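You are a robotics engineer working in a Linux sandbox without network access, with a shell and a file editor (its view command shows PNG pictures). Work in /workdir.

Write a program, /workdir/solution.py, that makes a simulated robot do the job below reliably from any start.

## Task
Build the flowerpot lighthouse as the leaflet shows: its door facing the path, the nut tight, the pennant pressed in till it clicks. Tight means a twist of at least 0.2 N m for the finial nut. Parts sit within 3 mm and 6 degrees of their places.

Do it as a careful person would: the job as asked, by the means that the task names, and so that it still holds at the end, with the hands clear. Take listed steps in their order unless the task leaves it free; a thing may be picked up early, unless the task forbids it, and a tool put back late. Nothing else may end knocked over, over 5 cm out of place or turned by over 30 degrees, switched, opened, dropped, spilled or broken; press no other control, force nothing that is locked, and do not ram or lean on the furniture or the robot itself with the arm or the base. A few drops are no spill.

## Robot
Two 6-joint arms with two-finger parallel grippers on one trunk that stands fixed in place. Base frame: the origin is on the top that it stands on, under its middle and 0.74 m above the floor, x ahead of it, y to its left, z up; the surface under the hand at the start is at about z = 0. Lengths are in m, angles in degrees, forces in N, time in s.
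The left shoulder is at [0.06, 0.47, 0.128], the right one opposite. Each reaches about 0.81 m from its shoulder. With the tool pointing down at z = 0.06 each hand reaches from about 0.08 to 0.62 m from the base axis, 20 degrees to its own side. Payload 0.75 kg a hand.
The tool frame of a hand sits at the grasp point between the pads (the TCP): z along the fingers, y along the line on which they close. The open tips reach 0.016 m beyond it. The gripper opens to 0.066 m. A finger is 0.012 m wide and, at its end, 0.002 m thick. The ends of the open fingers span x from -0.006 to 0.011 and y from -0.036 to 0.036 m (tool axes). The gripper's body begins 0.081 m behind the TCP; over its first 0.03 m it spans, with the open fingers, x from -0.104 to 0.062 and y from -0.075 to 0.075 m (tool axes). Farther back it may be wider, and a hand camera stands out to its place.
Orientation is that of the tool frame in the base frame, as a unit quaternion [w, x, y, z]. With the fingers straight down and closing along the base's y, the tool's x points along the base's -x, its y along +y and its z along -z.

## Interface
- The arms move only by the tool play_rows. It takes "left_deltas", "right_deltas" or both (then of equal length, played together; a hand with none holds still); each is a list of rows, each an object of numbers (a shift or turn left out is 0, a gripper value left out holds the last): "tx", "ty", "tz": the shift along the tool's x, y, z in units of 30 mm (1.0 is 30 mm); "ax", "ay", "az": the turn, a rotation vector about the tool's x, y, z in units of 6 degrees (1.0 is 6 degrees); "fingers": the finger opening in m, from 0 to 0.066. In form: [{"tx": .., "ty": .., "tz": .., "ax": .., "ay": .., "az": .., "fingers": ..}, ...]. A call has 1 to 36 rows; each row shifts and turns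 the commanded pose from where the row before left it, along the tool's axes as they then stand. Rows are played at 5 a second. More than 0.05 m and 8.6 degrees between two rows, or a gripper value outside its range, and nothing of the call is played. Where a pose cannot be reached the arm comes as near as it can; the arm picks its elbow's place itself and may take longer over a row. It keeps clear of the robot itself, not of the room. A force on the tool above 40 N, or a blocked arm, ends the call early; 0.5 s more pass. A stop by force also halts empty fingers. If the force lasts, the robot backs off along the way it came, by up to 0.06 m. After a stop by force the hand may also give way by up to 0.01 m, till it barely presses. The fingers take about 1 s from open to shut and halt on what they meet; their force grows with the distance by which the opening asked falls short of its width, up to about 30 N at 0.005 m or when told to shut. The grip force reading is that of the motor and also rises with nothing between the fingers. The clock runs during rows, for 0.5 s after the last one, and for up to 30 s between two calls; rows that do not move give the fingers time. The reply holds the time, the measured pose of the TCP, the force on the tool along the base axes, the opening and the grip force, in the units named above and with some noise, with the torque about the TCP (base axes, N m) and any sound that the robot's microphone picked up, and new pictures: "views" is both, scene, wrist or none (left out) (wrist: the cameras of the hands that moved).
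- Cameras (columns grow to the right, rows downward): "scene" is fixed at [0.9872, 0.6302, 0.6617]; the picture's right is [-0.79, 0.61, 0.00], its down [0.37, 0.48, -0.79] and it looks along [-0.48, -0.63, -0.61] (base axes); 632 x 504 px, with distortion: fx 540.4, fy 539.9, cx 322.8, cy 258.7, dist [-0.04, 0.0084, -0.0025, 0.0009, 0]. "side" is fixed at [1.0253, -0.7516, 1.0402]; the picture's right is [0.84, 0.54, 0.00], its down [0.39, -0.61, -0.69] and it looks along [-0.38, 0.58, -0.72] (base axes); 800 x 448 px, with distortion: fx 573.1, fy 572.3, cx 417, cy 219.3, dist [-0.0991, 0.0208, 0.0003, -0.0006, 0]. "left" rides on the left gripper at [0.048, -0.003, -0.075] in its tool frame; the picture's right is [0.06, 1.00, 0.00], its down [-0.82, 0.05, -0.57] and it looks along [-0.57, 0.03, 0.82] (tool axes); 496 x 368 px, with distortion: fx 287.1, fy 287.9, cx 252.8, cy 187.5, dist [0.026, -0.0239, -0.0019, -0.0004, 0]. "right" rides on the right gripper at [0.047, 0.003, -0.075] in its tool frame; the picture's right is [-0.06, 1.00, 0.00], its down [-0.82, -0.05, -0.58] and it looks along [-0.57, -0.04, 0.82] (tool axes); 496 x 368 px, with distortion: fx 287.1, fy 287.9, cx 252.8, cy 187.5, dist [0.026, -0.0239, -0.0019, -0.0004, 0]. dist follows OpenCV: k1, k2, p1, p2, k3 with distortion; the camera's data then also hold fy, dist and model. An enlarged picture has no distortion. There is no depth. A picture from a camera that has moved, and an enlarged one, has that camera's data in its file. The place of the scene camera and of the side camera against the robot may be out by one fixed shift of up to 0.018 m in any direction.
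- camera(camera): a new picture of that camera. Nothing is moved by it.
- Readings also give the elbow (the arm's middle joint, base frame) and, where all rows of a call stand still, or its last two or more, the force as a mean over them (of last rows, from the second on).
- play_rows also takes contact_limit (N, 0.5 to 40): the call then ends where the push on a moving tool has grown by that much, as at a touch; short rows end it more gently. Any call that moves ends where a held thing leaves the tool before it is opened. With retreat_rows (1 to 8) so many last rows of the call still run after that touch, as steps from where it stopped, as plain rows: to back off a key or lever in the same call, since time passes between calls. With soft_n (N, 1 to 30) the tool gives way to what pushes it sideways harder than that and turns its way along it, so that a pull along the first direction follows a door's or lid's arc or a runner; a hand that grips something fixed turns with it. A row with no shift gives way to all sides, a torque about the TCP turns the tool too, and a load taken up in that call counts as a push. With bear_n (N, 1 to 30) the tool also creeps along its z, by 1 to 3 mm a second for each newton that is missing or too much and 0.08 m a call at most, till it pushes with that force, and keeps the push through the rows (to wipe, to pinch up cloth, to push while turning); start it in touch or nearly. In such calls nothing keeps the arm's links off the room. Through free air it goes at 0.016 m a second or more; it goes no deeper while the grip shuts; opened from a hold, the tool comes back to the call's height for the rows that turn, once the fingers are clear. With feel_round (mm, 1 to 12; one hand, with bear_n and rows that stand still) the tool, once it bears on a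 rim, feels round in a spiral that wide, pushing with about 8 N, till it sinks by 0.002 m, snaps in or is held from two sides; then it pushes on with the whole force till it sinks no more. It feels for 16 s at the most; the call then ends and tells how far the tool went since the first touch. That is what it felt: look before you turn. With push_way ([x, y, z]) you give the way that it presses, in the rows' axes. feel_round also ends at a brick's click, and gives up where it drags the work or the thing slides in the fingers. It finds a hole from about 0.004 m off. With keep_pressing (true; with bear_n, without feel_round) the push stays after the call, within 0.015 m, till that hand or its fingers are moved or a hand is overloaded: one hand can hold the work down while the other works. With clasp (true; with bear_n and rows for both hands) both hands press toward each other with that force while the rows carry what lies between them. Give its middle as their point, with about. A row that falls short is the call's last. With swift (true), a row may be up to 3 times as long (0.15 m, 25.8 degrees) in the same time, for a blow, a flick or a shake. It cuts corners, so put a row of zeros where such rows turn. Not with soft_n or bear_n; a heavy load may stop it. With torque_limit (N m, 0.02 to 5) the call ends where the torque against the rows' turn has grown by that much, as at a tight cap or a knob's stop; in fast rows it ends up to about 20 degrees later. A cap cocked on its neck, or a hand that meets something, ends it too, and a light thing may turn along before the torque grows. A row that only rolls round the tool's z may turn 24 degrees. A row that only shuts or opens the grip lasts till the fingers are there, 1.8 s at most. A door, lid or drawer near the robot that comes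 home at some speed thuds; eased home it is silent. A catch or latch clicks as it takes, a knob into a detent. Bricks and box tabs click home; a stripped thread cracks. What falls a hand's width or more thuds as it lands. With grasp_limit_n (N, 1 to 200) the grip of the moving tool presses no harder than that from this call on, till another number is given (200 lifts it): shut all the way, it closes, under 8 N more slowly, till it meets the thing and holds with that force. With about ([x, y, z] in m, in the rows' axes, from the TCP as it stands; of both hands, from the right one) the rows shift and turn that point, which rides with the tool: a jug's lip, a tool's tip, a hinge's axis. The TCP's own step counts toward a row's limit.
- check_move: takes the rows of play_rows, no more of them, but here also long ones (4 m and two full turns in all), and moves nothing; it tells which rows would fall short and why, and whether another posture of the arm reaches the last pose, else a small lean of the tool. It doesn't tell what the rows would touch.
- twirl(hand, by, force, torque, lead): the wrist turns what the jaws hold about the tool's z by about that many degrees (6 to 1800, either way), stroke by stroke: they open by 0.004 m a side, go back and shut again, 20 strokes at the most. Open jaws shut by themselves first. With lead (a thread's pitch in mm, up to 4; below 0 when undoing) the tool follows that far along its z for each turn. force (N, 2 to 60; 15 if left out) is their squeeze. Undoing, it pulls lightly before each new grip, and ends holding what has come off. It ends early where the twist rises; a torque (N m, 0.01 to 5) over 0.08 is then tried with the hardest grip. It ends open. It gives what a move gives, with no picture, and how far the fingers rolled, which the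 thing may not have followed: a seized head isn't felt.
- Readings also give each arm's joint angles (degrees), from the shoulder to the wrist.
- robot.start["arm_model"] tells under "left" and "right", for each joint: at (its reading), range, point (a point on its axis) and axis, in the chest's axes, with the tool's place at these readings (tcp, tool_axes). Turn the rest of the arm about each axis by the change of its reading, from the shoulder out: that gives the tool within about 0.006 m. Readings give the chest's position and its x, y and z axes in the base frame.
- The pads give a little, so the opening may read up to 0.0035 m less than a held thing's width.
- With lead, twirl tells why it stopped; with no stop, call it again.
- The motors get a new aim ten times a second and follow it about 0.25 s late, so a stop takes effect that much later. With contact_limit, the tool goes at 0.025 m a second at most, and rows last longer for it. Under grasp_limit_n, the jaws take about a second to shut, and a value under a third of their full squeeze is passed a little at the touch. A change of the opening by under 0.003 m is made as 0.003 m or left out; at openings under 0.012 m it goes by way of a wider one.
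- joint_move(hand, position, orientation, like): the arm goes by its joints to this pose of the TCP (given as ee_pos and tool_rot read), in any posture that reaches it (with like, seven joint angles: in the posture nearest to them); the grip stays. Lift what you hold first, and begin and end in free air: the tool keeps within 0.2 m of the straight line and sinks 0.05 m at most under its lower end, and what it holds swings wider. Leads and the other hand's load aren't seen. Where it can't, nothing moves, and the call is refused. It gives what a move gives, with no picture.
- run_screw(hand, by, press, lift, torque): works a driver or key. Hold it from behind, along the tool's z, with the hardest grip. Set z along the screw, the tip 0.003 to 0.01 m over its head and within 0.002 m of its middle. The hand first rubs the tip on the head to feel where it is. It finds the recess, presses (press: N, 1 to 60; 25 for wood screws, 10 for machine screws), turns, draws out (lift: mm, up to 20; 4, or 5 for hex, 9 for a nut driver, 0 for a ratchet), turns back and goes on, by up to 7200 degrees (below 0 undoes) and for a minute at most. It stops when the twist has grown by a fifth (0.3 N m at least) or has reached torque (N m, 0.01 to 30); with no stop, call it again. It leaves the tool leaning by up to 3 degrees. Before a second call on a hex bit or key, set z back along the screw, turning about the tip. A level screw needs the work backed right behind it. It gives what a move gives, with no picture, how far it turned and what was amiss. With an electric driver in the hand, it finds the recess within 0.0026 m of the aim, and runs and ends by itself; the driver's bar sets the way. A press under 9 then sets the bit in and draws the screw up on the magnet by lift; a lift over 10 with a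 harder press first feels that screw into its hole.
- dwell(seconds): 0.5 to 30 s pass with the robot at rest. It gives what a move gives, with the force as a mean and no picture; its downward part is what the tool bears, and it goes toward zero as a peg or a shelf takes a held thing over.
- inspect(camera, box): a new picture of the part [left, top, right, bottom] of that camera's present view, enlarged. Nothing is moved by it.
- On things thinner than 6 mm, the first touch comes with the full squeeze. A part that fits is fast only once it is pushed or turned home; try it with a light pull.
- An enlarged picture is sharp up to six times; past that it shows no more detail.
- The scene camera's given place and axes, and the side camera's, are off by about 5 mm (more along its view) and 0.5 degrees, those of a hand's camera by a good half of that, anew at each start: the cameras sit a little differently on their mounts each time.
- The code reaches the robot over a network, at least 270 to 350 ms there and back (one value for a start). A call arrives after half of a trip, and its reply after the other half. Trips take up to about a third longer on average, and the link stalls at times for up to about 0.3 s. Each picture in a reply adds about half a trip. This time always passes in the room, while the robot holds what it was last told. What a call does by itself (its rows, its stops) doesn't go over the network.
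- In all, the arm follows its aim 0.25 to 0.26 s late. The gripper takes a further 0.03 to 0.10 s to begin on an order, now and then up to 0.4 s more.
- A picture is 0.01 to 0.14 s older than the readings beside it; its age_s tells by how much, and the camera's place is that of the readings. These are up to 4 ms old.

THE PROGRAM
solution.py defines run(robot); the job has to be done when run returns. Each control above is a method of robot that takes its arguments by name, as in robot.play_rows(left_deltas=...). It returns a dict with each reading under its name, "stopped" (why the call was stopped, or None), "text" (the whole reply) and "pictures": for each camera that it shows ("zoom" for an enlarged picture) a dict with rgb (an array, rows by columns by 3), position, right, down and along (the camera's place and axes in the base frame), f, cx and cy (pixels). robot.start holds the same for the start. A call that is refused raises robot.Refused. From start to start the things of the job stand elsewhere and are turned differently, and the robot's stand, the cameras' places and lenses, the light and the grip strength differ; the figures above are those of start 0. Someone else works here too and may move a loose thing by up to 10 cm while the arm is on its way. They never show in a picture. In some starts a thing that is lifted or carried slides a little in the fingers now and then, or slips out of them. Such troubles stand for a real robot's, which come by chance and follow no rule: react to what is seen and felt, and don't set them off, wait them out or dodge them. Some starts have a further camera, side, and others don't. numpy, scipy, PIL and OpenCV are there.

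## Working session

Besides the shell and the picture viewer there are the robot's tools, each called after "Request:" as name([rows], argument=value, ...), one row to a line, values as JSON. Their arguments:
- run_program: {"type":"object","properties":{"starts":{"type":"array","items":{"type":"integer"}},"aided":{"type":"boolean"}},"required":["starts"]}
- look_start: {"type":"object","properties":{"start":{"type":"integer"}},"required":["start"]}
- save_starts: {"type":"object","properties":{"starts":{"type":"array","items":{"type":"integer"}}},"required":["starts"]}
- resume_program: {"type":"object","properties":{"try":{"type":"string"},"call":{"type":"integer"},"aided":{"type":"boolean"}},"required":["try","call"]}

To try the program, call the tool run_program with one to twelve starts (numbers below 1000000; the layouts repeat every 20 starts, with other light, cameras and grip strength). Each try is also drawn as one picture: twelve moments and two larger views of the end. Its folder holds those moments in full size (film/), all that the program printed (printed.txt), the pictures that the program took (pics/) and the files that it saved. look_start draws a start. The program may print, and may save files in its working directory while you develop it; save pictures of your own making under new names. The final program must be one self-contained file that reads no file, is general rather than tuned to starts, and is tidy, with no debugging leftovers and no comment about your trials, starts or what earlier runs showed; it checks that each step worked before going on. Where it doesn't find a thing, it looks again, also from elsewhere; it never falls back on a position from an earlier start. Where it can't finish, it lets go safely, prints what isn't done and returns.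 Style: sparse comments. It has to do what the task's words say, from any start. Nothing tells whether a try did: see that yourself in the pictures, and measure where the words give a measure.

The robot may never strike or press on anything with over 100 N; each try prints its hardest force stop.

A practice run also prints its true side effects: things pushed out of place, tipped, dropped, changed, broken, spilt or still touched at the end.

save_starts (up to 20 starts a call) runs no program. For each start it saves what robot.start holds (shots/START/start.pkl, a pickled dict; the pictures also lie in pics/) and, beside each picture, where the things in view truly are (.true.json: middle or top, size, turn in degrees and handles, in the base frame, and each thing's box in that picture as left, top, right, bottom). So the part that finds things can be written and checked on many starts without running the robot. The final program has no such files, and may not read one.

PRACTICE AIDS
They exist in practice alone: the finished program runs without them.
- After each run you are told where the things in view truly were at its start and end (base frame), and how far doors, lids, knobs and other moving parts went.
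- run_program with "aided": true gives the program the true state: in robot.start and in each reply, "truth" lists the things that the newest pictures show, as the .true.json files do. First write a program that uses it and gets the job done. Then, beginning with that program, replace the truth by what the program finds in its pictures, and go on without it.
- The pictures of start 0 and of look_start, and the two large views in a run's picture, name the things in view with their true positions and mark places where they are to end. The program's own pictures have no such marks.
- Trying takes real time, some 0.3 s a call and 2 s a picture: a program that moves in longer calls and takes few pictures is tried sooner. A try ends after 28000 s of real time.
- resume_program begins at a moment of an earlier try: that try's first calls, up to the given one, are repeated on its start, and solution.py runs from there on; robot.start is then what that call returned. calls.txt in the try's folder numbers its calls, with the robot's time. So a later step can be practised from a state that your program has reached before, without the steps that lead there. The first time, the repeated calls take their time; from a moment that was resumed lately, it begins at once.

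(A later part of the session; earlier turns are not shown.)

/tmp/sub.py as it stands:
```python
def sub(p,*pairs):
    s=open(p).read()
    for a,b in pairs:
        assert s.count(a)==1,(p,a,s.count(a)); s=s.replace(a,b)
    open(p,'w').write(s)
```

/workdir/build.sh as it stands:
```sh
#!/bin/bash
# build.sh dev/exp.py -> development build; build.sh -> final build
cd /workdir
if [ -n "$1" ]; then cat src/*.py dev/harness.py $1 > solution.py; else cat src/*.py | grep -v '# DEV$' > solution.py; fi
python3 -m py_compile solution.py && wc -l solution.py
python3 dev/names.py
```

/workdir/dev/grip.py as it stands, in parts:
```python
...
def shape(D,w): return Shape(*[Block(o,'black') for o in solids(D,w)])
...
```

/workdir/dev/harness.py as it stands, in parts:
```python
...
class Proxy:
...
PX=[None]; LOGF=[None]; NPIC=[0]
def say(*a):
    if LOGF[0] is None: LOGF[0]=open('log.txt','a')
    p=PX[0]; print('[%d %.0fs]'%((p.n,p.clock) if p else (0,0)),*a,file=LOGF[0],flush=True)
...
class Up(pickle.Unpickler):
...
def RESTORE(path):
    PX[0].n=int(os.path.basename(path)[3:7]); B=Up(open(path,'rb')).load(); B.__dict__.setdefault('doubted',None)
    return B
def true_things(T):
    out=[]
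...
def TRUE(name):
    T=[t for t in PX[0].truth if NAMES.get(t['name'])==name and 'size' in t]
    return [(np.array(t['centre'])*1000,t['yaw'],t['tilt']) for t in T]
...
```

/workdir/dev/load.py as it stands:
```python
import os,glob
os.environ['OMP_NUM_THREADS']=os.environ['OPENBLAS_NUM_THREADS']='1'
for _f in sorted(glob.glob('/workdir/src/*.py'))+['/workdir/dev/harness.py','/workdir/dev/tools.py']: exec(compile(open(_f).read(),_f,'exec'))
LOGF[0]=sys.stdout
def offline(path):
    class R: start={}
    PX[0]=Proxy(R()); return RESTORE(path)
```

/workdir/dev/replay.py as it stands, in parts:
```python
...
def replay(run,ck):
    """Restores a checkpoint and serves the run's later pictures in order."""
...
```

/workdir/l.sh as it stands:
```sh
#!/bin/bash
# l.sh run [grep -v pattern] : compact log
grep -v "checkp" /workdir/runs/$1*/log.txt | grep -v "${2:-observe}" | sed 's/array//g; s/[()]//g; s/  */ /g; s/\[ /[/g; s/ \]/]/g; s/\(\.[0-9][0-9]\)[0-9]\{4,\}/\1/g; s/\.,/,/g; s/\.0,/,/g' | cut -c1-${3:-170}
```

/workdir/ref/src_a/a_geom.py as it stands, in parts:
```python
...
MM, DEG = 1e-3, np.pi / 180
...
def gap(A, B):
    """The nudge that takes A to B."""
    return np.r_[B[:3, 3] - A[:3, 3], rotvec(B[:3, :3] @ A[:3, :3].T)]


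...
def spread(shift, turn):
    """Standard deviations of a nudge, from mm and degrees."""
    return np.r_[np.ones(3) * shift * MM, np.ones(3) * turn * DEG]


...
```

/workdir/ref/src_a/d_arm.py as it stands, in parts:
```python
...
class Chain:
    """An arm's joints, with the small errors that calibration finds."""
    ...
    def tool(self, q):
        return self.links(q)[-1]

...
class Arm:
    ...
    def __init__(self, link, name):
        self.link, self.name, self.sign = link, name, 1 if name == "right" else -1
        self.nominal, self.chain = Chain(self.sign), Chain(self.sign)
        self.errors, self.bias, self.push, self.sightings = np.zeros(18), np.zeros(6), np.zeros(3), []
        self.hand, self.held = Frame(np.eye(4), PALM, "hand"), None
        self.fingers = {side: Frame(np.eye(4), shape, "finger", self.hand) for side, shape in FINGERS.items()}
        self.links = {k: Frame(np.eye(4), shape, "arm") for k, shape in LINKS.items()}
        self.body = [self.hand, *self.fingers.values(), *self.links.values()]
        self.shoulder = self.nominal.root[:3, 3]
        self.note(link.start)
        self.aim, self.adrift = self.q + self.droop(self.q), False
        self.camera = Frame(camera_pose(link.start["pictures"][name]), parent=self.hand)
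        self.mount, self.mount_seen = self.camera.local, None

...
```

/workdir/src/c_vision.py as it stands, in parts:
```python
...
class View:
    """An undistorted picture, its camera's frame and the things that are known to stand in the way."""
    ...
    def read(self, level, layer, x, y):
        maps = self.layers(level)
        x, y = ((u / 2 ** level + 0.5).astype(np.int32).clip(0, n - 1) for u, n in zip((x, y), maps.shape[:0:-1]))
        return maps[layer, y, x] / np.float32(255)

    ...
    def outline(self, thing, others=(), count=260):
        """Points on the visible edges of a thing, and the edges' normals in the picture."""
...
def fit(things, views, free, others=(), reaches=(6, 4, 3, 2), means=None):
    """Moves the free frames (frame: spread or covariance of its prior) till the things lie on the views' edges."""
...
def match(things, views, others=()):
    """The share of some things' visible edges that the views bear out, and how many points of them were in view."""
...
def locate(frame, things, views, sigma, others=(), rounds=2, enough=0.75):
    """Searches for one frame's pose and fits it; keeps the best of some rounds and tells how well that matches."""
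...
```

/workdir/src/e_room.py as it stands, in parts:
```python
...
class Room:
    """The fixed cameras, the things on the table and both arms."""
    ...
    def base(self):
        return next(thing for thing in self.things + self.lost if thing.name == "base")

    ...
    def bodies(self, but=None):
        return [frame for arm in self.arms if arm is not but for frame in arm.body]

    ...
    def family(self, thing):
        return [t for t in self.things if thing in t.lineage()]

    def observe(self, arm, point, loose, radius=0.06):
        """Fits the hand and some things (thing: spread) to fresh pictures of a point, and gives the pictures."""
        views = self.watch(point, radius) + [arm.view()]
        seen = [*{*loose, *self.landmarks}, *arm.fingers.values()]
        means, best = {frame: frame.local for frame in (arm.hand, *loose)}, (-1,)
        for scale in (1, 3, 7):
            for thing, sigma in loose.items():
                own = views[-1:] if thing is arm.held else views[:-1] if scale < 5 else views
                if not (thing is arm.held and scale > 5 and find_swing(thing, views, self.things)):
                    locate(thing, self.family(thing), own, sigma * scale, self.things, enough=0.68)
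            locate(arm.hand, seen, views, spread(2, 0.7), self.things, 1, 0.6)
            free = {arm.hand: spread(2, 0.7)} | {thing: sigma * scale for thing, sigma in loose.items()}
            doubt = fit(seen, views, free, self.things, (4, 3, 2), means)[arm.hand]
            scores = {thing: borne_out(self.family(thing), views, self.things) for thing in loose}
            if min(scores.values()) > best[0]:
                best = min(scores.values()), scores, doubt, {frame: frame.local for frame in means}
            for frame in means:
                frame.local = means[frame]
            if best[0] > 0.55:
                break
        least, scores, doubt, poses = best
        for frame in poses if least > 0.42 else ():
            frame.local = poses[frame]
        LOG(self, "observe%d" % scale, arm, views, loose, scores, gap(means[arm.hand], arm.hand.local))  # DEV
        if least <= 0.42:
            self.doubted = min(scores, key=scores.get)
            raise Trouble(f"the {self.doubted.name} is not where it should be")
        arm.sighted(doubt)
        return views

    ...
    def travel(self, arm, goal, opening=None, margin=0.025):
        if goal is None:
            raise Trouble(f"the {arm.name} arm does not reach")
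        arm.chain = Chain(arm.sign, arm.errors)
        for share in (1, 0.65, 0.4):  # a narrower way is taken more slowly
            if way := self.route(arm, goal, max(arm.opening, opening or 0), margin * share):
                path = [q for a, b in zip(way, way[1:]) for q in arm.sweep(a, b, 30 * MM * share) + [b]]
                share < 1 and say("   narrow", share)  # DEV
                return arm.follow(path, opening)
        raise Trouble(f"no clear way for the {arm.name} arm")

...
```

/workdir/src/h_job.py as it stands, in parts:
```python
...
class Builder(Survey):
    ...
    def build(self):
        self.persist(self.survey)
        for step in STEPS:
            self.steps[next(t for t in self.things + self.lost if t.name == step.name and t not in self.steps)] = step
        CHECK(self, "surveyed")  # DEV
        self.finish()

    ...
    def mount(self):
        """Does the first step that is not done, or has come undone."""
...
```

```bash
cd /workdir; ./l.sh 052_start5005 'xxx' 700 | sed "s/'//g"; ls runs/052_start5005/*.pkl
```

```text
[203 470s] [base, [451.6, 8.9, 116.2], board, [504, 262.8, 3.7], board, [500.5, -286.9, 3.7], leaflet, [214.9, -49.2, 132.6], rack, [474, 347.9, 15.3], large, [451.6, 9.7, 54.8], medium, [476.3, -383.3, 35.0], small, [648.1, -296.9, 30.1], saucer, [375.8, 284.9, 14.9], roof, [657.1, 263.2, 13.7], tree, [518.3, 37.4, 42.4], bead, [368.8, 372.2, 19.0], spacer, [451.6, 8.2, 104.5], spacer, [562.5, -387.3, 27.0], tube, [545, 198.8, 24.0], clutter, [315, 530, 17.5], nut, [438.6, 412.2, 10.9], pennant, [449.5, 123.4, 12.1], hut, [379.6, 10.1, 42.9]]
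[205 470s] PLAN medium right 0.8 lean 47 0 46.0 260 230 [451.3 9.1 75.]
[209 480s] observe1 right {medium: 0.85} moved [0.4 -0.4 0.3 0.3 0.1 -0.1]
[209 480s] TRUTH [lighthouse base, [0.447, 0.016, 0.116], large tower pot, [0.447, 0.017, 0.055], medium tower pot, [0.473, -0.376, 0.036], small tower pot, [0.644, -0.289, 0.031], wooden spacer, [0.447, 0.016, 0.105], wooden spacer, [0.558, -0.38, 0.028], gallery saucer, [0.372, 0.292, 0.016], lamp bead, [0.365, 0.379, 0.02], lantern tube, [0.541, 0.206, 0.025], lantern roof, [0.653, 0.27, 0.014], toy hut, [0.375, 0.018, 0.044], toy tree, [0.514, 0.045, 0.043], finial nut, [0.435, 0.419, 0.012], blue pennant, [0.443, 0.133, 0.009], ware board, [0.496, -0.279, 0.005], tea towel, [0.317, 0.554, 0.018]]
[209 480s] MINE None [451.4 9. 116.2]
[211 487s] at grasp [-0.5 -0.1 -0.7 -0. 0.1 -0.1] [0.9 0.2 -0.7]
[212 489s] shut 52.5 49.0 [2.1 1.9 -0.1] 13.6
[217 502s] observe1 right {medium: 0.76, base: 0.69} moved [0.9 -1. 2.3 -0. 0.2 0.1]
[217 502s] TRUTH [lighthouse base, [0.447, 0.016, 0.116], large tower pot, [0.447, 0.017, 0.055], medium tower pot, [0.446, 0.015, 0.28], small tower pot, [0.644, -0.289, 0.031], wooden spacer, [0.447, 0.016, 0.105], wooden spacer, [0.558, -0.38, 0.028], gallery saucer, [0.372, 0.292, 0.016], lamp bead, [0.365, 0.379, 0.02], lantern tube, [0.541, 0.206, 0.025], lantern roof, [0.653, 0.27, 0.014], toy hut, [0.375, 0.018, 0.044], toy tree, [0.514, 0.045, 0.043], finial nut, [0.435, 0.419, 0.012], blue pennant, [0.443, 0.133, 0.009], tea towel, [0.317, 0.554, 0.018], leaflet, [0.215, -0.042, 0.133]]
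[217 502s] MINE [451.2 6.9 282.2] [451.4 9.1 116.2]
[217 502s] seen [0.6 1.7 73.2] 0.36 [-1.1 -1.4 -2.]
[222 510s] observe1 right {medium: 0.73, base: 0.84} moved [1.9 -1.7 1.5 -0.2 0.2 0.2]
[222 510s] TRUTH [lighthouse base, [0.447, 0.016, 0.116], large tower pot, [0.447, 0.017, 0.055], medium tower pot, [0.446, 0.018, 0.212], small tower pot, [0.644, -0.289, 0.031], wooden spacer, [0.447, 0.016, 0.105], wooden spacer, [0.558, -0.38, 0.028], gallery saucer, [0.372, 0.292, 0.016], lamp bead, [0.365, 0.379, 0.02], lantern tube, [0.541, 0.206, 0.025], lantern roof, [0.653, 0.27, 0.014], toy hut, [0.375, 0.018, 0.044], toy tree, [0.514, 0.045, 0.043], finial nut, [0.435, 0.419, 0.012], blue pennant, [0.443, 0.133, 0.009], tea towel, [0.317, 0.554, 0.018], leaflet, [0.215, -0.042, 0.133]]
[222 510s] MINE [453.2 7.6 215.1] [451.4 8.9 116.1]
[222 510s] seen [-1.7 1.3 6.2] 0.27 [2. 1.5 0.1]
[230 523s] observe1 right {medium: 0.7, base: 0.84} moved [0.9 -1.1 1.7 -0.1 0.1 0.1]
[230 523s] TRUTH [lighthouse base, [0.447, 0.016, 0.116], large tower pot, [0.447, 0.017, 0.055], medium tower pot, [0.444, 0.019, 0.21], small tower pot, [0.644, -0.289, 0.031], wooden spacer, [0.447, 0.016, 0.105], wooden spacer, [0.558, -0.38, 0.028], gallery saucer, [0.372, 0.292, 0.016], lamp bead, [0.365, 0.379, 0.02], lantern tube, [0.541, 0.206, 0.025], lantern roof, [0.653, 0.27, 0.014], toy hut, [0.375, 0.018, 0.044], toy tree, [0.514, 0.045, 0.043], finial nut, [0.435, 0.419, 0.012], blue pennant, [0.443, 0.133, 0.009], tea towel, [0.317, 0.554, 0.018], leaflet, [0.215, -0.042, 0.133]]
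[230 523s] MINE [451.6 7.7 215.] [451.4 8.9 116.2]
[230 523s] seen [-0.4 1.2 6.1] 0.90 [-1.3 0.7 -1.1]
[239 538s] observe1 right {medium: 0.7, base: 0.84} moved [0.5 -0.4 0.6 -0.1 0. 0.]
[239 538s] TRUTH [lighthouse base, [0.447, 0.016, 0.116], large tower pot, [0.447, 0.017, 0.055], medium tower pot, [0.442, 0.022, 0.209], small tower pot, [0.644, -0.289, 0.031], wooden spacer, [0.447, 0.016, 0.105], wooden spacer, [0.558, -0.38, 0.028], gallery saucer, [0.372, 0.292, 0.016], lamp bead, [0.365, 0.379, 0.02], lantern tube, [0.541, 0.206, 0.025], lantern roof, [0.653, 0.27, 0.014], toy hut, [0.375, 0.018, 0.044], toy tree, [0.514, 0.045, 0.043], finial nut, [0.435, 0.419, 0.012], blue pennant, [0.443, 0.133, 0.009], tea towel, [0.317, 0.554, 0.018], leaflet, [0.215, -0.042, 0.133]]
[239 538s] MINE [449.8 10.4 214.9] [451.4 8.9 116.2]
[239 538s] seen [1.2 -1.9 6.] 0.13 [0.9 1. -0.4]
[246 552s] Traceback most recent call last:
 File "solution.py", line 2454, in run
 try: dev_mainPX[0]
 ~~~~~~~~^^^^^^^
 File "solution.py", line 2488, in dev_main
 B.mount
 ~~~~~~~^^
 File "solution.py", line 1987, in mount
 self.movestep, part
 ~~~~~~~~~^^^^^^^^^^^^
 File "solution.py", line 2077, in move
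 self.insertarm, part, plan.grasp.atseat.at, plan.end_turn
 ~~~~~~~~~~~^^^^^^^^^^^^^^^^^^^^^^^^^^^^^^^^^^^^^^^^^^^^^^^^^^
 File "solution.py", line 2135, in insert
 lookspread0.5, 1
 ~~~~^^^^^^^^^^^^^^^^
 File "solution.py", line 2117, in look
 self.observearm, point, {part: sigma, base: ON_TABLE}
 ~~~~~~~~~~~~^^^^^^^^^^^^^^^^^^^^^^^^^^^^^^^^^^^^^^^^^^^
 File "solution.py", line 2482, in observe
 if N[0]>5: raise RuntimeErrorenough
 ^^^^^^^^^^^^^^^^^^^^^^^^^^^^
RuntimeError: enough

runs/052_start5005/ob_0207_x.pkl
runs/052_start5005/ob_0215_x.pkl
runs/052_start5005/ob_0220_x.pkl
runs/052_start5005/ob_0228_x.pkl
runs/052_start5005/ob_0237_x.pkl
```

```bash
cd /workdir; cat > /tmp/t3.py <<'E'
exec(open('/workdir/dev/replay.py').read())
run='052_start5005'
print(sorted(os.listdir(f'runs/{run}/pics'))[:30]); print(open(f'runs/{run}/calls.txt').read()[:300])
E
python3 /tmp/t3.py; grep -n "inspect\|camera" runs/052_start5005/calls.txt | tail -14
```

```text
['240_right.json', '240_right.png', '241_zoom.json', '241_zoom.png', '242_zoom.json', '242_zoom.png', '245_zoom.json', '245_zoom.png', '246_right.json', '246_right.png', '254_zoom.json', '254_zoom.png', '255_right.json', '255_right.png', '259_zoom.json', '259_zoom.png', '260_right.json', '260_right.png', '267_zoom.json', '267_zoom.png', '268_right.json', '268_right.png', '277_zoom.json', '277_zoom.png', '278_right.json', '278_right.png']
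1 0.3 s camera
2 0.8 s inspect
3 1.4 s inspect
4 2.1 s inspect
5 2.8 s inspect
6 3.4 s inspect
7 4.0 s inspect
8 4.5 s inspect
9 5.1 s inspect
10 5.7 s inspect
11 6.3 s inspect
12 6.9 s camera
13 41.2 s play_rows
14 46.8 s play_rows
15 50.5 s play_rows
16 50.9 s camera
17 53.7 s play_rows
18 54.0 s 
202:202 469.2 s inspect
203:203 469.8 s camera
204:204 470.3 s inspect
205:205 471.3 s inspect
208:208 480.9 s inspect
209:209 481.5 s camera
216:216 502.2 s inspect
217:217 502.7 s camera
221:221 510.8 s inspect
222:222 511.3 s camera
229:229 523.7 s inspect
230:230 524.2 s camera
238:238 538.2 s inspect
239:239 538.8 s camera
```

```bash
cd /workdir; cat > /tmp/t3.py <<'E'
exec(open('/workdir/dev/replay.py').read())
np.set_printoptions(precision=2)
run='052_start5005'
def pic(n):
    f=glob.glob(f'runs/{run}/pics/{n}_*.png')[0]; d=json.load(open(f[:-3]+'json')); d['rgb']=np.array(Image.open(f).convert('RGB')); return d
def load(ob,a):
    class R: start={}
    PX[0]=Proxy(R()); B,arm,point,loose,radius=Up(open(f'runs/{run}/ob_{ob:04d}_x.pkl','rb')).load()
    return B,arm,loose,[View(pic(a),B.cameras['scene'],B.bodies()),View(pic(a+1),arm.camera,[*arm.fingers.values()])]
if __name__=='__main__':
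  for ob,a in ((215,254),(220,259),(228,267)):
    B,arm,loose,views=load(ob,a)
    seen=[*{*loose,*B.landmarks},*arm.fingers.values()]
    means={f:f.local for f in (arm.hand,*loose)}
    print(ob,[(t.name,k,len(v.outline(t,seen)[0]),round(match([t],[v],seen)[0],2)) for k,v in enumerate(views) for t in seen if len(v.outline(t,seen)[0])>5])
    def go(tag,seen,hunt=True):
        for f in means: f.local=means[f]
        for t,s in loose.items(): locate(t,B.family(t),views[-1:] if t is arm.held else views[:-1],s,B.things,enough=.68)
        if hunt: locate(arm.hand,seen,views,spread(2,.7),B.things,1,.6)
        a=gap(means[arm.hand],arm.hand.local)/spread(1,1)
        d=fit(seen,views,{arm.hand:spread(2,.7)}|loose,B.things,(4,3,2),means)[arm.hand]
        print('  ',tag,a,gap(means[arm.hand],arm.hand.local)/spread(1,1),np.sqrt(np.linalg.eigvalsh(d[:3,:3]))/MM)
    go('all',seen)
    near=[*loose,*arm.fingers.values()]
    go('no landmarks',near); go('no fingers',[t for t in seen if t.name!='finger']); go('loose only',list(loose))
    for t in seen:
        if t not in near and len(views[1].outline(t,seen)[0])>5: go('only '+t.name,near+[t])
E
python3 /tmp/t3.py 2>&1 | cut -c1-400
```

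```text
215 [('base', 0, 13, 0.47), ('medium', 0, 125, 0.37), ('saucer', 0, 73, 0.67), ('board', 0, 14, 0.43), ('finger', 0, 140, 0.38), ('finger', 0, 27, 0.44), ('rack', 1, 37, 0.52), ('bead', 1, 18, 0.28), ('nut', 1, 44, 0.44), ('medium', 1, 114, 0.56), ('board', 1, 8, 0.3), ('finger', 1, 58, 0.43), ('finger', 1, 53, 0.52)]
   all [ 2.84 -3.31  4.99 -0.15  0.44  0.29] [ 0.86 -0.96  2.28 -0.05  0.22  0.12] [0.06 0.12 1.47]
   no landmarks [-0.57  0.3   0.75 -0.02  0.64  0.51] [-0.5   0.28  0.67 -0.1   0.63  0.45] [0.07 0.12 2.  ]
   no fingers [-0.64  0.14  0.93  0.02  0.3  -0.27] [-0.68  0.18  0.89  0.02  0.23 -0.22] [0.13 0.28 1.84]
   loose only [-0.73  0.2   0.79  0.18  0.42 -0.01] [-0.72  0.23  0.81  0.11  0.31 -0.  ] [0.15 0.3  2.  ]
   only rack [ 2.39 -2.85  4.47 -0.14  0.45  0.36] [ 0.98 -1.08  2.4  -0.06  0.35  0.31] [0.06 0.12 1.49]
   only bead [ 0.21 -0.62  1.97  0.03  0.73  0.57] [-0.51  0.28  0.65 -0.12  0.62  0.44] [0.06 0.1  1.62]
   only nut [ 2.03 -2.47  4.02 -0.21  0.35  0.29] [ 0.89 -1.    2.21 -0.15  0.27  0.19] [0.06 0.12 1.45]
   only board [-0.55  0.28  0.78 -0.02  0.63  0.52] [-0.47  0.27  0.72 -0.06  0.62  0.47] [0.06 0.12 1.88]
220 [('hut', 0, 142, 0.77), ('base', 0, 19, 0.57), ('medium', 0, 127, 0.6), ('large', 0, 31, 0.54), ('board', 0, 28, 0.59), ('spacer', 0, 132, 0.79), ('pennant', 0, 162, 0.8), ('saucer', 0, 85, 0.69), ('finger', 0, 131, 0.44), ('finger', 0, 34, 0.5), ('rack', 1, 78, 0.63), ('medium', 1, 115, 0.73), ('bead', 1, 50, 0.41), ('board', 1, 6, 0.2), ('nut', 1, 41, 0.44), ('saucer', 1, 64, 0.5), ('finger'
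   all [ 2.45 -2.43  2.55 -0.3   0.22  0.28] [ 1.95 -1.67  1.55 -0.23  0.19  0.22] [0.06 0.11 1.11]
   no landmarks [ 0.22 -0.07 -0.23  0.04  0.71  0.44] [ 0.27 -0.1  -0.3  -0.03  0.7   0.4 ] [0.07 0.11 2.  ]
   no fingers [ 1.02 -1.33  1.57 -0.23 -0.26  0.35] [ 0.42 -0.64  0.74 -0.17 -0.34  0.3 ] [0.14 0.26 1.52]
   loose only [ 0.07 -0.15 -0.17  0.21  0.49  0.02] [ 0.09 -0.07 -0.13  0.13  0.35  0.01] [0.16 0.28 2.  ]
   only rack [ 2.67 -2.64  2.84 -0.24  0.38  0.25] [ 1.89 -1.65  1.6  -0.17  0.33  0.15] [0.06 0.11 1.22]
   only bead [ 1.31 -1.23  1.06 -0.28  0.29  0.15] [ 1.16 -0.9   0.58 -0.25  0.33  0.13] [0.06 0.11 1.25]
   only board [ 1.62 -1.57  1.52 -0.25  0.31  0.16] [ 0.56 -0.36 -0.04 -0.18  0.47  0.24] [0.06 0.12 1.68]
   only nut [ 1.89 -1.83  1.85 -0.23  0.37  0.17] [ 1.46 -1.19  1.02 -0.19  0.37  0.11] [0.06 0.11 1.25]
   only saucer [ 2.09 -2.04  2.02 -0.35  0.24  0.17] [ 1.71 -1.42  1.18 -0.3   0.22  0.12] [0.06 0.11 1.15]
228 [('pennant', 0, 162, 0.8), ('saucer', 0, 85, 0.69), ('hut', 0, 142, 0.8), ('base', 0, 19, 0.59), ('large', 0, 31, 0.58), ('board', 0, 28, 0.6), ('spacer', 0, 130, 0.81), ('medium', 0, 126, 0.57), ('finger', 0, 129, 0.57), ('finger', 0, 35, 0.5), ('saucer', 1, 66, 0.59), ('rack', 1, 77, 0.63), ('bead', 1, 50, 0.48), ('board', 1, 6, 0.22), ('nut', 1, 40, 0.49), ('medium', 1, 115, 0.72), ('finger
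   all [ 1.11 -1.54  2.38 -0.11  0.07  0.14] [ 0.96 -1.13  1.75 -0.07  0.07  0.12] [0.05 0.11 1.07]
   no landmarks [-0.46  0.16  0.48  0.29  0.53  0.35] [-0.4   0.12  0.41  0.18  0.51  0.29] [0.07 0.12 2.  ]
   no fingers [ 0.2  -0.79  2.01 -0.08 -0.39  0.3 ] [-0.33 -0.22  1.32 -0.04 -0.42  0.22] [0.14 0.25 1.52]
   loose only [-0.59  0.14  0.58  0.42  0.31  0.02] [-0.57  0.19  0.6   0.31  0.23  0.01] [0.17 0.28 2.  ]
   only saucer [ 1.02 -1.42  2.15 -0.16  0.13  0.06] [ 0.77 -0.95  1.49 -0.12  0.11  0.03] [0.05 0.11 1.11]
   only rack [ 1.4  -1.85  2.81 -0.05  0.23  0.12] [ 1.12 -1.33  2.08 -0.    0.21  0.09] [0.05 0.11 1.18]
   only bead [ 0.11 -0.53  1.15 -0.1   0.13  0.04] [ 0.32 -0.49  0.94 -0.1   0.18  0.04] [0.06 0.11 1.23]
   only board [-2.4   2.16 -2.15  0.16  0.44  0.32] [-1.05  0.74 -0.5   0.05  0.49  0.28] [0.06 0.11 1.61]
   only nut [ 0.6  -0.99  1.68 -0.07  0.2   0.07] [ 0.53 -0.72  1.27 -0.05  0.23  0.04] [0.06 0.11 1.21]
```

```bash
cd /workdir; cp ref/src_a/c_vision.py /tmp/c_a.py; cat > /tmp/e.py <<'E'
exec(open('/workdir/dev/sub.py').read())
sub('/workdir/src/e_room.py',
('''        seen = [*{*loose, *self.landmarks}, *arm.fingers.values()]
''','''        seen = list({*loose, *self.landmarks})
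        if not arm.held or arm.held.shape.size < 0.045:  # a large load shows the hand's pose better than the fingers
            seen += arm.fingers.values()
'''))
E
python3 /tmp/e.py; cat > dev/e16.py <<'E'
CASES={5005:'0203_spacer',5006:'0151_hut',5007:'0231_spacer',5008:'0123_hut',5002:'0197_spacer',5011:'0154_hut'}
def dev_main(robot):
    B=RESTORE(CK); real=Room.observe; N=[0]
    def observe(s,arm,point,loose,radius=0.06):
        N[0]+=1
        if N[0]>16: raise SystemExit
        r=real(s,arm,point,loose,radius)
        if arm.held and TRUE(arm.held.name) and TRUE('base'): say('   ERR',(arm.held.middle-s.base.middle)/MM-(TRUE(arm.held.name)[0][0]-TRUE('base')[0][0]))
        return r
    Room.observe=observe
    with contextlib.suppress(SystemExit): B.mount()
E
cat > ck.sh <<'E'
#!/bin/bash
# ck.sh dev/exp.py checkpoint : dev build that restores that checkpoint
(echo "CK='/workdir/$2'"; cat $1) > /tmp/ck_exp.py; ./build.sh /tmp/ck_exp.py
E
chmod +x ck.sh; ./ck.sh dev/e16.py runs/050_start5005/ck_0203_spacer.pkl
```

```text
2491 solution.py
undefined: {}
```

Request:
resume_program(try="050_start5005", call=203, aided=true)

```text
start 5005: the program ran to its end; ended at 575 s after 57 calls; force stops 0; side effects: none; picture: runs/053_start5005/film.png
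truly, at the start (base frame, m): lighthouse base middle [0.51, 0.0, 0.116], turned 90.0 degrees; large tower pot middle [0.459, -0.175, 0.04], turned 113.0 degrees; medium tower pot middle [0.473, -0.376, 0.036], turned -50.0 degrees; small tower pot middle [0.644, -0.289, 0.031], turned -107.0 degrees; wooden spacer middle [0.619, -0.391, 0.028], turned 176.0 degrees; wooden spacer middle [0.558, -0.38, 0.028], turned 9.0 degrees; gallery saucer middle [0.372, 0.292, 0.016], turned -106.0 degrees; lamp bead middle [0.365, 0.379, 0.02], turned 104.0 degrees; lantern tube middle [0.541, 0.206, 0.025], turned 30.0 degrees; lantern roof middle [0.653, 0.27, 0.014], turned 55.0 degrees; toy hut middle [0.607, 0.36, 0.029], turned 37.0 degrees; toy tree middle [0.518, 0.326, 0.04], turned -48.0 degrees; finial nut middle [0.435, 0.419, 0.012], turned 173.0 degrees; blue pennant middle [0.453, 0.142, 0.01], turned 6.0 degrees; leaflet middle [0.215, -0.042, 0.133], turned 85.0 degrees; ware board middle [0.5, 0.27, 0.012], turned 90.0 degrees
truly, at the end (base frame, m): lighthouse base middle [0.448, 0.017, 0.116], turned -171.0 degrees; large tower pot middle [0.448, 0.018, 0.055], turned -172.0 degrees; medium tower pot middle [0.448, 0.018, 0.102], turned 108.0 degrees; small tower pot middle [0.644, -0.289, 0.031], turned -107.0 degrees; wooden spacer middle [0.448, 0.017, 0.105], turned -63.0 degrees; wooden spacer middle [0.558, -0.38, 0.028], turned 9.0 degrees; gallery saucer middle [0.372, 0.292, 0.016], turned -106.0 degrees; lamp bead middle [0.365, 0.379, 0.02], turned 104.0 degrees; lantern tube middle [0.541, 0.206, 0.025], turned 30.0 degrees; lantern roof middle [0.653, 0.27, 0.014], turned 55.0 degrees; toy hut middle [0.376, 0.018, 0.044], turned 8.0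 degrees; toy tree middle [0.514, 0.046, 0.043], turned 152.0 degrees; finial nut middle [0.435, 0.419, 0.012], turned 173.0 degrees; blue pennant middle [0.443, 0.133, 0.009], turned -26.0 degrees; leaflet middle [0.215, -0.042, 0.133], turned 85.0 degrees; tea towel middle [0.317, 0.554, 0.018], its own corners [[0.324, 0.54, 0.001], [0.37, 0.646, 0.005], [0.362, 0.639, 0.014], [0.209, 0.478, 0.001]], 30% lying open
cpu 7.7052260630000005
```

```bash
cd /workdir; ./l.sh 053_start5005 'xxx' 130 | head -50; for s in 5006 5007 5008; do echo $s; ./l.sh 050_start$s 'search\|fingers\|learn' 110 | awk '/PLAN (large|medium|small)/{p=1} /PLAN (spacer|saucer)/{p=0} p' | grep -c seen; done
```

```text
[205 470s] PLAN medium right 0.8 lean 47 0 46.0 260 230 [451.3 9.1 75.]
[209 480s] observe1 right {'medium': 0.85} moved [0.5 -0.5 0.3 0.4 0.1 -0.3]
[211 487s] at grasp [0.4 0.1 -0.5 0.3 0.3 -0.1] [1.6 0.7 -0.4]
[212 489s] shut 52.1 49.0 [2.4 1.5 1.6] 13.7
[217 502s] observe1 right {'medium': 0.79, 'base': 0.73} moved [-0.7 0.3 0.7 -0. 0.2 -0.2]
[217 502s] ERR [-0.9 0.1 -0.3]
[217 502s] seen [2.7 -0.9 68.9] 0.35 [-0.9 -2.1 -1.3]
[224 514s] observe1 right {'medium': 0.76, 'base': 0.84} moved [1. -0.9 1.1 -0.1 -0.5 0.6]
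[224 514s] ERR [0.6 -0.8 1.3]
[224 514s] seen [-1.5 0.8 5.5] 0.33 [1.5 0.8 0.]
[233 528s] observe1 right {'medium': 0.75, 'base': 0.85} moved [0.4 -0.6 1.1 -0. 0. 0.2]
[233 528s] ERR [1. -1.4 2.1]
[233 528s] seen [-0.9 1.3 5.3] 0.33 [-1.5 -1.2 -1.7]
[236 531s] observe1 right {'medium': 0.74, 'base': 0.84} moved [0.5 -0.7 0.7 -0.1 0.1 0.]
[236 531s] ERR [1.5 -2.1 2.9]
[236 531s] seen [-0.5 0.8 3.1] 0.44 [-0.9 -0.7 -1.5]
[239 536s] observe1 right {'medium': 0.75, 'base': 0.85} moved [0.6 -0.3 0.6 -0.1 -0. 0.1]
[239 536s] ERR [1.4 -2.5 3.1]
[239 536s] seen [-1.9 1.2 1.3] 1.69 [-0.4 -0.3 -0.1]
[245 544s] observe1 right {'medium': 0.75, 'base': 0.85} moved [0.3 -0.3 0.5 -0. 0.1 0.]
[245 544s] ERR [1.9 -2.3 3.5]
[245 544s] seen [0.3 0.4 3.7] 0.68 [-0.6 -1.5 1.2]
[248 549s] observe1 right {'medium': 0.74, 'base': 0.83} moved [0.2 -0.1 0.3 -0.1 -0.2 0.2]
[248 549s] ERR [2.2 -3.7 3.9]
[248 549s] seen [-2.4 1.7 -4.] 2.62 [1.3 -0.4 0.8]
[251 553s] observe1 right {'medium': 0.72, 'base': 0.81} moved [0.3 -0.5 0.7 -0. 0.1 0.]
[251 553s] ERR [3.1 -3.6 5.]
[251 553s] seen [-2.5 2.3 -15.8] 1.32 [-0.7 -2.7 -1.4]
[255 567s] seat [-4.1 2. 4.8] [-3.2 -6.5 6.8]
[260 574s] observe1 right {'medium': 0.73, 'base': 0.83} moved [-2.3 3.4 -4.3 0.2 0.3 -0.5]
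[260 574s] left at [-0.7 0. 0.5] 0.32
[260 574s] DONE medium [-0.7 0. 0.5] 0.31 -30.75
5006
42
5007
31
5008
26
```

```bash
cd /workdir; grep -n "\.chain = \|\.chain,\|chain.root" src/*.py; cat > /tmp/e.py <<'E'
exec(open('/workdir/dev/sub.py').read())
sub('/workdir/src/d_arm.py',
("        self.nominal, self.chain = Chain(self.sign), Chain(self.sign)\n","        self.nominal, self.chain, self.expected = Chain(self.sign), Chain(self.sign), Chain(self.sign)\n"))
sub('/workdir/src/e_room.py',
("        arm.chain = Chain(arm.sign, arm.errors)\n","        arm.chain, arm.expected = Chain(arm.sign, arm.errors), Chain(arm.sign, arm.errors)\n"),
('''        for scale in (1, 3, 7):
''','''        expected = means | {arm.hand: arm.expected.tool(arm.q)}  # or the bias of like pictures would add up
        for scale in (1, 3, 7):
'''),
("(4, 3, 2), means)[arm.hand]","(4, 3, 2), expected)[arm.hand]"))
sub('/workdir/dev/harness.py',("B.__dict__.setdefault('doubted',None)\n","B.__dict__.setdefault('doubted',None)\n    for a in B.arms: a.__dict__.setdefault('expected',Chain(a.sign,a.errors))\n"))
E
python3 /tmp/e.py; ./ck.sh dev/e16.py runs/050_start5005/ck_0203_spacer.pkl; grep -n "observe(" src/*.py | cut -c1-150; sed -n 1,110p src/f_survey.py
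```

```text
src/d_arm.py:103:        self.nominal, self.chain = Chain(self.sign), Chain(self.sign)
src/d_arm.py:276:        self.chain, self.camera.local = Chain(self.sign, self.errors), nudged(self.mount, self.errors[12:])
src/d_arm.py:287:        self.chain.root = hand @ inv(self.chain.tool(self.q)) @ self.chain.root
src/e_room.py:210:        arm.chain = Chain(arm.sign, arm.errors)
2493 solution.py
undefined: {}
src/e_room.py:136:    def observe(self, arm, point, loose, radius=0.06):
src/h_job.py:110:        views = self.observe(arm, part.middle, loose, max(part.shape.size * 0.8, 0.06))
src/h_job.py:159:            self.observe(self.peer(part.middle, UP), part.middle, {part: spread(4, 6)})
src/h_job.py:172:        self.observe(arm, part.middle, {part: spread(1.5, 2.5), self.base: ON_TABLE}, 0.07)
src/h_job.py:180:            self.observe(arm, part.middle - UP * 0.015, {part: spread(1.5, 3)}, 0.07)
src/h_job.py:205:            self.observe(arm, point, {part: sigma, base: ON_TABLE})
src/h_job.py:279:        self.observe(arm, base.middle, {base: spread(3, 2) * FLAT}, 0.14)
src/h_job.py:295:        views = self.observe(arm, part.middle, {part: spread(1, 3)}, part.shape.size + 0.015)
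src/h_job.py:304:                views = views + self.observe(arm, pot.middle, {self.base: ON_TABLE, pot: spread(0.5, 0.5)})
src/h_job.py:335:                self.observe(arm, self.base.middle, {self.base: ON_TABLE * [2, 2, 1, 1, 1, 10]}, 0.14)
src/h_job.py:358:            self.observe(arm, nut.middle - UP * 0.02, {self.base: 2 * ON_TABLE, nut: ON_THREAD})
src/h_job.py:391:            self.observe(arm, pennant.middle, {self.base: ON_TABLE, pennant: spread(1, 1)})


# ---------------------------------------------------------------- finding everything

TABLE, BEHIND = ((0.2, 0.78), (-0.6, 0.55)), ((0.1, 0.4), (-0.3, 0.3))
PARTS = ("large", "medium", "small", "saucer", "roof", "hut", "tree", "bead", "nut", "pennant", "spacer", "spacer",
         "tube")


def around(point, radius):
    return tuple((max(x - radius, low), min(x + radius, high)) for x, (low, high) in zip(point, TABLE))


class Survey(Room):
    """Finds the things, and by them the true places of the cameras and the errors of the arms."""

    def survey(self):
        self.things, self.lost = [], []
        views = [self.panorama(name).frozen() for name in self.cameras]
        wide = [self.whole(name) for name in self.cameras]
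        bases = [self.best("base", [view], TABLE)[1] for view in views]
        for view, base in zip(views, bases):
            view.camera.pose = shifted(view.camera.pose, np.mean([b.middle for b in bases], 0) - base.middle)
        for name in ("base", "board", "board", "leaflet", "rack", *PARTS):
            score, thing = self.best(name, wide, BEHIND) if name == "leaflet" else self.best(name, views, TABLE)
            self.things.append(thing)
            if name in PARTS and score < SURE:
                self.lost.append(self.things.pop())
            if name in ("board", "rack", PARTS[-1]):
                self.adjust(views)
            if name in ("hut", PARTS[-1]):
                self.things = [t for t in self.things if t.name != "clutter"] + self.clutter(views)
        SURVEYED(self, views)  # DEV
        for arm in self.arms:
            self.park(arm)
        looks = {arm: self.learn(arm) for arm in self.arms}
        near = [view for arm in self.arms for _, view in looks[arm]]
        for thing in self.named(*PARTS):
            if quality(thing, near, self.things) < SURE:
                self.reconsider(thing, views, near)
        self.adjust(views + near)
        for arm in self.arms:
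            doubts = [fit(self.landmarks, [view], {view.camera: spread(8, 3)}, self.things, (3, 2))[view.camera]
                      for _, view in looks[arm]]
            arm.sightings = [(q, view.camera.pose, doubt) for (q, view), doubt in zip(looks[arm], doubts)]
            arm.calibrate()
        SURVEYED(self, views + near)  # DEV

    def reconsider(self, thing, views, near):
        """Searches again for a thing that the hands' near views do not bear out; with one fixed view, everywhere."""
        self.things.remove(thing)
        rivals = [thing] + [t for _, t in search(thing.name, views + near, around(thing.middle, 0.02), self.things)]
        if len(views) == 1 and all(quality(t, near, self.things) < SURE for t in rivals):
            rivals = [t for _, t in search(thing.name, views + near, TABLE, self.things)
                      if min(quality(t, seen, self.things) for seen in (views, near)) > SURE - 0.04] or rivals
        say("   again", thing.name, [(np.round(t.middle, 2).tolist(), round(quality(t, views, self.things), 2), round(quality(t, near, self.things), 2)) for t in [thing] + rivals[:2]])  # DEV
        thing.pose = max(rivals, key=lambda t: quality(t, views + near, self.things)).pose
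        self.things.append(thing)

    def best(self, name, views, area):
        found = search(name, views, area, self.things)
        say("   search", name, np.round([f[0] for f in found], 2).tolist())  # DEV
        return found[0] if found else (0, Frame(np.eye(4), SHAPES[name], name))

    def adjust(self, views):
        """Fits the cameras and all things to each other."""
        means = {self.cameras[name]: camera_pose(lens) for name, lens in self.lenses.items()}
        things = [t for t in self.things if t.name not in ("leaflet", "clutter")]
        for reaches in ((8, 6, 4, 3), (4, 3, 2)):
            free = {thing: spread(15, 5) * (FLAT / [1, 1, 2, 1, 1, 1] if lay_flat(thing, things) else 1)
                    for thing in things}
            fit(things, views, free | {view.camera: spread(10, 0.5 if view.camera in means else 2) for view in views},
                self.things, reaches, means)

    def clutter(self, views):
        """Heaps on the table that are no part of the job."""
        spots = grid((0.2, 0.64), (-0.45, 0.7), 0.01, 0.015)
        seen = np.array([view.unhidden(spots - UP * 0.014, self.things) & view.unhidden(spots, self.things)
                         for view in views])
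        bare = np.array([sum(view.read(4, LAYER[paint], *view.project(spots).T) for paint in ("table", "white", "blue"))
                         for view in views]) > 0.85
        heap = (seen.any(0) & ~(seen & bare).any(0)).astype(np.uint8).reshape(len(np.unique(spots[:, 0])), -1)
        count, labels = cv2.connectedComponents(cv2.morphologyEx(heap, cv2.MORPH_OPEN, np.ones((5, 5))))
        heaps = [spots[labels.ravel() == k] * [1, 1, 0] / MM for k in range(1, count)]
        return [Frame(np.eye(4), Shape(Block([*p, *p + 35 * UP], "cloth"), clear=True), "clutter") for p in heaps]

    def review(self, point, radius=0.14):
        """Checks the things round a point against fresh pictures, and looks for those that have moved."""
        views = self.watch(point, radius)
        fit(self.family(self.base), views, {self.base: spread(1, 2) * FLAT}, self.things)
        for thing in self.named("base", *PARTS):
            if thing in self.things and (not thing.parent or thing.name in ("tree", "hut", "pennant")):
                edges, count = match([thing], views, self.things)
                colour = tint(thing, views, self.things)
                REVIEWED(self, thing, views, edges, colour, count)  # DEV
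                strict = thing is self.doubted or thing is self.base and count > 150
                if count > 30 and (edges < (0.55 if strict else 0.4) or colour < 0.33):
                    self.find(thing)

    def outlooks(self, point, size):
        """Pictures and the areas to search in them, ever wider."""
        yield self.watch(point, size + 0.03), around(point, 0.015)
        yield self.watch(point * [1, 1, 0], 0.15), around(point, 0.13)
        for arm in self.arms:
            self.park(arm)
        views = [self.panorama(name).frozen() for name in self.cameras]
        yield views, TABLE
        for arm in sorted(self.arms, key=lambda a: a.reach(pose(p=point))):
            for q in self.postures(arm)[::7]:
                self.travel(arm, q, margin=0.04)
```

Request:
resume_program(try="050_start5005", call=203, aided=true)

```text
start 5005: the program ran to its end; ended at 550 s after 39 calls; force stops 0; side effects: none; picture: runs/054_start5005/film.png
truly, at the start (base frame, m): lighthouse base middle [0.51, 0.0, 0.116], turned 90.0 degrees; large tower pot middle [0.459, -0.175, 0.04], turned 113.0 degrees; medium tower pot middle [0.473, -0.376, 0.036], turned -50.0 degrees; small tower pot middle [0.644, -0.289, 0.031], turned -107.0 degrees; wooden spacer middle [0.619, -0.391, 0.028], turned 176.0 degrees; wooden spacer middle [0.558, -0.38, 0.028], turned 9.0 degrees; gallery saucer middle [0.372, 0.292, 0.016], turned -106.0 degrees; lamp bead middle [0.365, 0.379, 0.02], turned 104.0 degrees; lantern tube middle [0.541, 0.206, 0.025], turned 30.0 degrees; lantern roof middle [0.653, 0.27, 0.014], turned 55.0 degrees; toy hut middle [0.607, 0.36, 0.029], turned 37.0 degrees; toy tree middle [0.518, 0.326, 0.04], turned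 -48.0 degrees; finial nut middle [0.435, 0.419, 0.012], turned 173.0 degrees; blue pennant middle [0.453, 0.142, 0.01], turned 6.0 degrees; leaflet middle [0.215, -0.042, 0.133], turned 85.0 degrees; ware board middle [0.5, 0.27, 0.012], turned 90.0 degrees
truly, at the end (base frame, m): lighthouse base middle [0.447, 0.015, 0.116], turned -171.0 degrees; large tower pot middle [0.446, 0.015, 0.055], turned -173.0 degrees; medium tower pot middle [0.446, 0.015, 0.102], turned 109.0 degrees; small tower pot middle [0.644, -0.289, 0.031], turned -107.0 degrees; wooden spacer middle [0.446, 0.015, 0.105], turned -65.0 degrees; wooden spacer middle [0.558, -0.38, 0.028], turned 9.0 degrees; gallery saucer middle [0.372, 0.292, 0.016], turned -106.0 degrees; lamp bead middle [0.365, 0.379, 0.02], turned 104.0 degrees; lantern tube middle [0.541, 0.206, 0.025], turned 30.0 degrees; lantern roof middle [0.653, 0.27, 0.014], turned 55.0 degrees; toy hut middle [0.375, 0.017, 0.044], turned 8.0 degrees; toy tree middle [0.513, 0.044, 0.043], turned 151.0 degrees; finial nut middle [0.435, 0.419, 0.012], turned 173.0 degrees; blue pennant middle [0.443, 0.133, 0.009], turned -26.0 degrees; leaflet middle [0.215, -0.042, 0.133], turned 85.0 degrees; tea towel middle [0.317, 0.554, 0.018], its own corners [[0.324, 0.54, 0.001], [0.37, 0.646, 0.005], [0.362, 0.639, 0.014], [0.209, 0.478, 0.001]], 30% lying open
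cpu 5.3211491120000005
```

```bash
cd /workdir; ./l.sh 054_start5005 'xxx' 130 | head -50
```

```text
[205 470s] PLAN medium right 0.8 lean 47 0 46.0 260 230 [451.3 9.1 75.]
[209 480s] observe1 right {'medium': 0.85} moved [0.3 -0.4 0.2 0.3 0.1 -0.2]
[211 487s] at grasp [-0.2 0.4 -0.7 -0.2 0. 0.2] [0.8 0.2 -0.7]
[212 489s] shut 52.5 49.0 [0.6 0.6 -0.3] 13.8
[217 502s] observe1 right {'medium': 0.79, 'base': 0.69} moved [-0.5 0.4 0.9 0. 0.1 -0.1]
[217 502s] ERR [-1. -0.3 -0.3]
[217 502s] seen [1.1 -0. 68.9] 0.44 [0.1 -1.1 -0.7]
[227 520s] observe1 right {'medium': 0.75, 'base': 0.84} moved [0.5 -1. 1.2 -0.1 -0.3 0.5]
[227 520s] ERR [0.5 -1.1 0.6]
[227 520s] seen [-1.2 1.1 4.8] 0.39 [-0.5 -0.3 -1.1]
[230 524s] observe1 right {'medium': 0.75, 'base': 0.85} moved [0.2 -0.2 0.1 -0.1 -0.1 0.1]
[230 524s] ERR [-0. -1.3 1.]
[230 524s] seen [-0.1 0.2 5.2] 0.28 [-0.5 -1.8 -1.2]
[233 528s] observe1 right {'medium': 0.76, 'base': 0.83} moved [-0.1 0.4 -0. -0. -0.2 0.1]
[233 528s] ERR [0.1 -1.3 0.8]
[233 528s] seen [-1.6 0.2 -7.1] 2.43 [-0.1 -0.6 0.9]
[237 542s] seat [-2. -0.5 -1.9] [1.3 -0.1 -0.9]
[242 548s] observe1 right {'medium': 0.73, 'base': 0.71} moved [-0.5 0.7 -1.5 0.1 0.5 -0.2]
[242 548s] left at [0.3 0.7 0.2] 0.31
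[242 548s] DONE medium [0.3 0.7 0.2] 0.27 -30.90
```

```bash
cd /workdir; ls runs | tail -4; diff ref/src_a/e_room.py src/e_room.py; diff ref/src_a/d_arm.py src/d_arm.py; ./ck.sh dev/e16.py runs/050_start5006/ck_0151_hut.pkl
```

```text
051_start5005
052_start5005
053_start5005
054_start5005
89a90,92
>     def whole(self, name):
>         return View(self.link.call("camera", camera=name)["pictures"][name], self.cameras[name], self.bodies())
> 
104,105c107
<         whole = View(self.link.call("camera", camera=name)["pictures"][name], self.cameras[name])
<         area = grid((0.22, 0.74), (-0.52, 0.53), 0.02)
---
>         whole, area = self.whole(name), grid((0.22, 0.74), (-0.52, 0.53), 0.02)
137c139,141
<         seen = [*{*loose, *self.landmarks}, *arm.fingers.values()]
---
>         seen = list({*loose, *self.landmarks})
>         if not arm.held or arm.held.shape.size < 0.045:  # a large load shows the hand's pose better than the fingers
>             seen += arm.fingers.values()
138a143
>         expected = means | {arm.hand: arm.expected.tool(arm.q)}  # or the bias of like pictures would add up
142c147,148
<                 locate(thing, self.family(thing), own, sigma * scale, self.things, enough=0.68)
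---
>                 if not (thing is arm.held and scale > 5 and find_swing(thing, views, self.things)):
>                     locate(thing, self.family(thing), own, sigma * scale, self.things, enough=0.68)
145c151
<             doubt = fit(seen, views, free, self.things, (4, 3, 2), means)[arm.hand]
---
>             doubt = fit(seen, views, free, self.things, (4, 3, 2), expected)[arm.hand]
170c176
<         """Postures that lead to the goal along clear straight lines in the joints."""
---
>         """Postures that lead to the goal along clear straight lines in the joints, or None."""
201d206
<         raise Trouble(f"no clear way for the {arm.name} arm")
206,208c211,217
<         arm.chain = Chain(arm.sign, arm.errors)
<         way = self.route(arm, goal, max(arm.opening, opening or 0), margin)
<         arm.follow([q for a, b in zip(way, way[1:]) for q in arm.sweep(a, b) + [b]], opening)
---
>         arm.chain, arm.expected = Chain(arm.sign, arm.errors), Chain(arm.sign, arm.errors)
>         for share in (1, 0.65, 0.4):  # a narrower way is taken more slowly
>             if way := self.route(arm, goal, max(arm.opening, opening or 0), margin * share):
>                 path = [q for a, b in zip(way, way[1:]) for q in arm.sweep(a, b, 30 * MM * share) + [b]]
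>                 share < 1 and say("   narrow", share)  # DEV
>                 return arm.follow(path, opening)
>         raise Trouble(f"no clear way for the {arm.name} arm")
103c103
<         self.nominal, self.chain = Chain(self.sign), Chain(self.sign)
---
>         self.nominal, self.chain, self.expected = Chain(self.sign), Chain(self.sign), Chain(self.sign)
2493 solution.py
undefined: {}
```

Request:
resume_program(try="050_start5006", call=151, aided=true)

```text
start 5006: the program ran to its end; ended at 450 s after 38 calls; force stops 0; side effects: none; picture: runs/055_start5006/film.png
truly, at the start (base frame, m): lighthouse base middle [0.552, -0.008, 0.116], turned 18.0 degrees; large tower pot middle [0.423, -0.211, 0.04], turned 87.0 degrees; medium tower pot middle [0.454, -0.348, 0.036], turned 74.0 degrees; small tower pot middle [0.638, -0.373, 0.03], turned -116.0 degrees; wooden spacer middle [0.578, -0.22, 0.028], turned 61.0 degrees; wooden spacer middle [0.515, -0.185, 0.028], turned -9.0 degrees; gallery saucer middle [0.345, 0.364, 0.012], turned -100.0 degrees; lamp bead middle [0.33, 0.268, 0.011], turned 31.0 degrees; lantern tube middle [0.645, 0.31, 0.025], turned 153.0 degrees; lantern roof middle [0.486, 0.173, 0.015], turned -109.0 degrees; toy hut middle [0.638, 0.227, 0.029], turned 173.0 degrees; toy tree middle [0.431, 0.319, 0.04], turned 164.0 degrees; finial nut middle [0.58, 0.21, 0.022], turned 110.0 degrees; blue pennant middle [0.604, 0.409, 0.013], turned 83.0 degrees; leaflet middle [0.216, -0.002, 0.133], turned 86.0 degrees; ware board middle [0.509, 0.304, 0.012], turned 94.0 degrees
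truly, at the end (base frame, m): lighthouse base middle [0.419, 0.004, 0.116], turned 88.0 degrees; large tower pot middle [0.42, 0.005, 0.055], turned 87.0 degrees; medium tower pot middle [0.454, -0.348, 0.036], turned 74.0 degrees; small tower pot middle [0.638, -0.373, 0.03], turned -116.0 degrees; wooden spacer middle [0.578, -0.22, 0.028], turned 61.0 degrees; wooden spacer middle [0.515, -0.185, 0.028], turned -9.0 degrees; gallery saucer middle [0.345, 0.364, 0.012], turned -100.0 degrees; lamp bead middle [0.33, 0.268, 0.011], turned 31.0 degrees; lantern tube middle [0.645, 0.31, 0.025], turned 153.0 degrees; lantern roof middle [0.486, 0.173, 0.015], turned -109.0 degrees; toy hut middle [0.433, 0.075, 0.044], turned 89.0 degrees; toy tree middle [0.435, -0.066, 0.043], turned 69.0 degrees; finial nut middle [0.58, 0.21, 0.022], turned 110.0 degrees; blue pennant middle [0.604, 0.409, 0.013], turned 83.0 degrees; leaflet middle [0.216, -0.002, 0.133], turned 86.0 degrees; tea towel middle [0.317, 0.554, 0.018], its own corners [[0.324, 0.54, 0.001], [0.37, 0.646, 0.005], [0.362, 0.639, 0.014], [0.209, 0.478, 0.001]], 30% lying open
cpu 6.40155348
```

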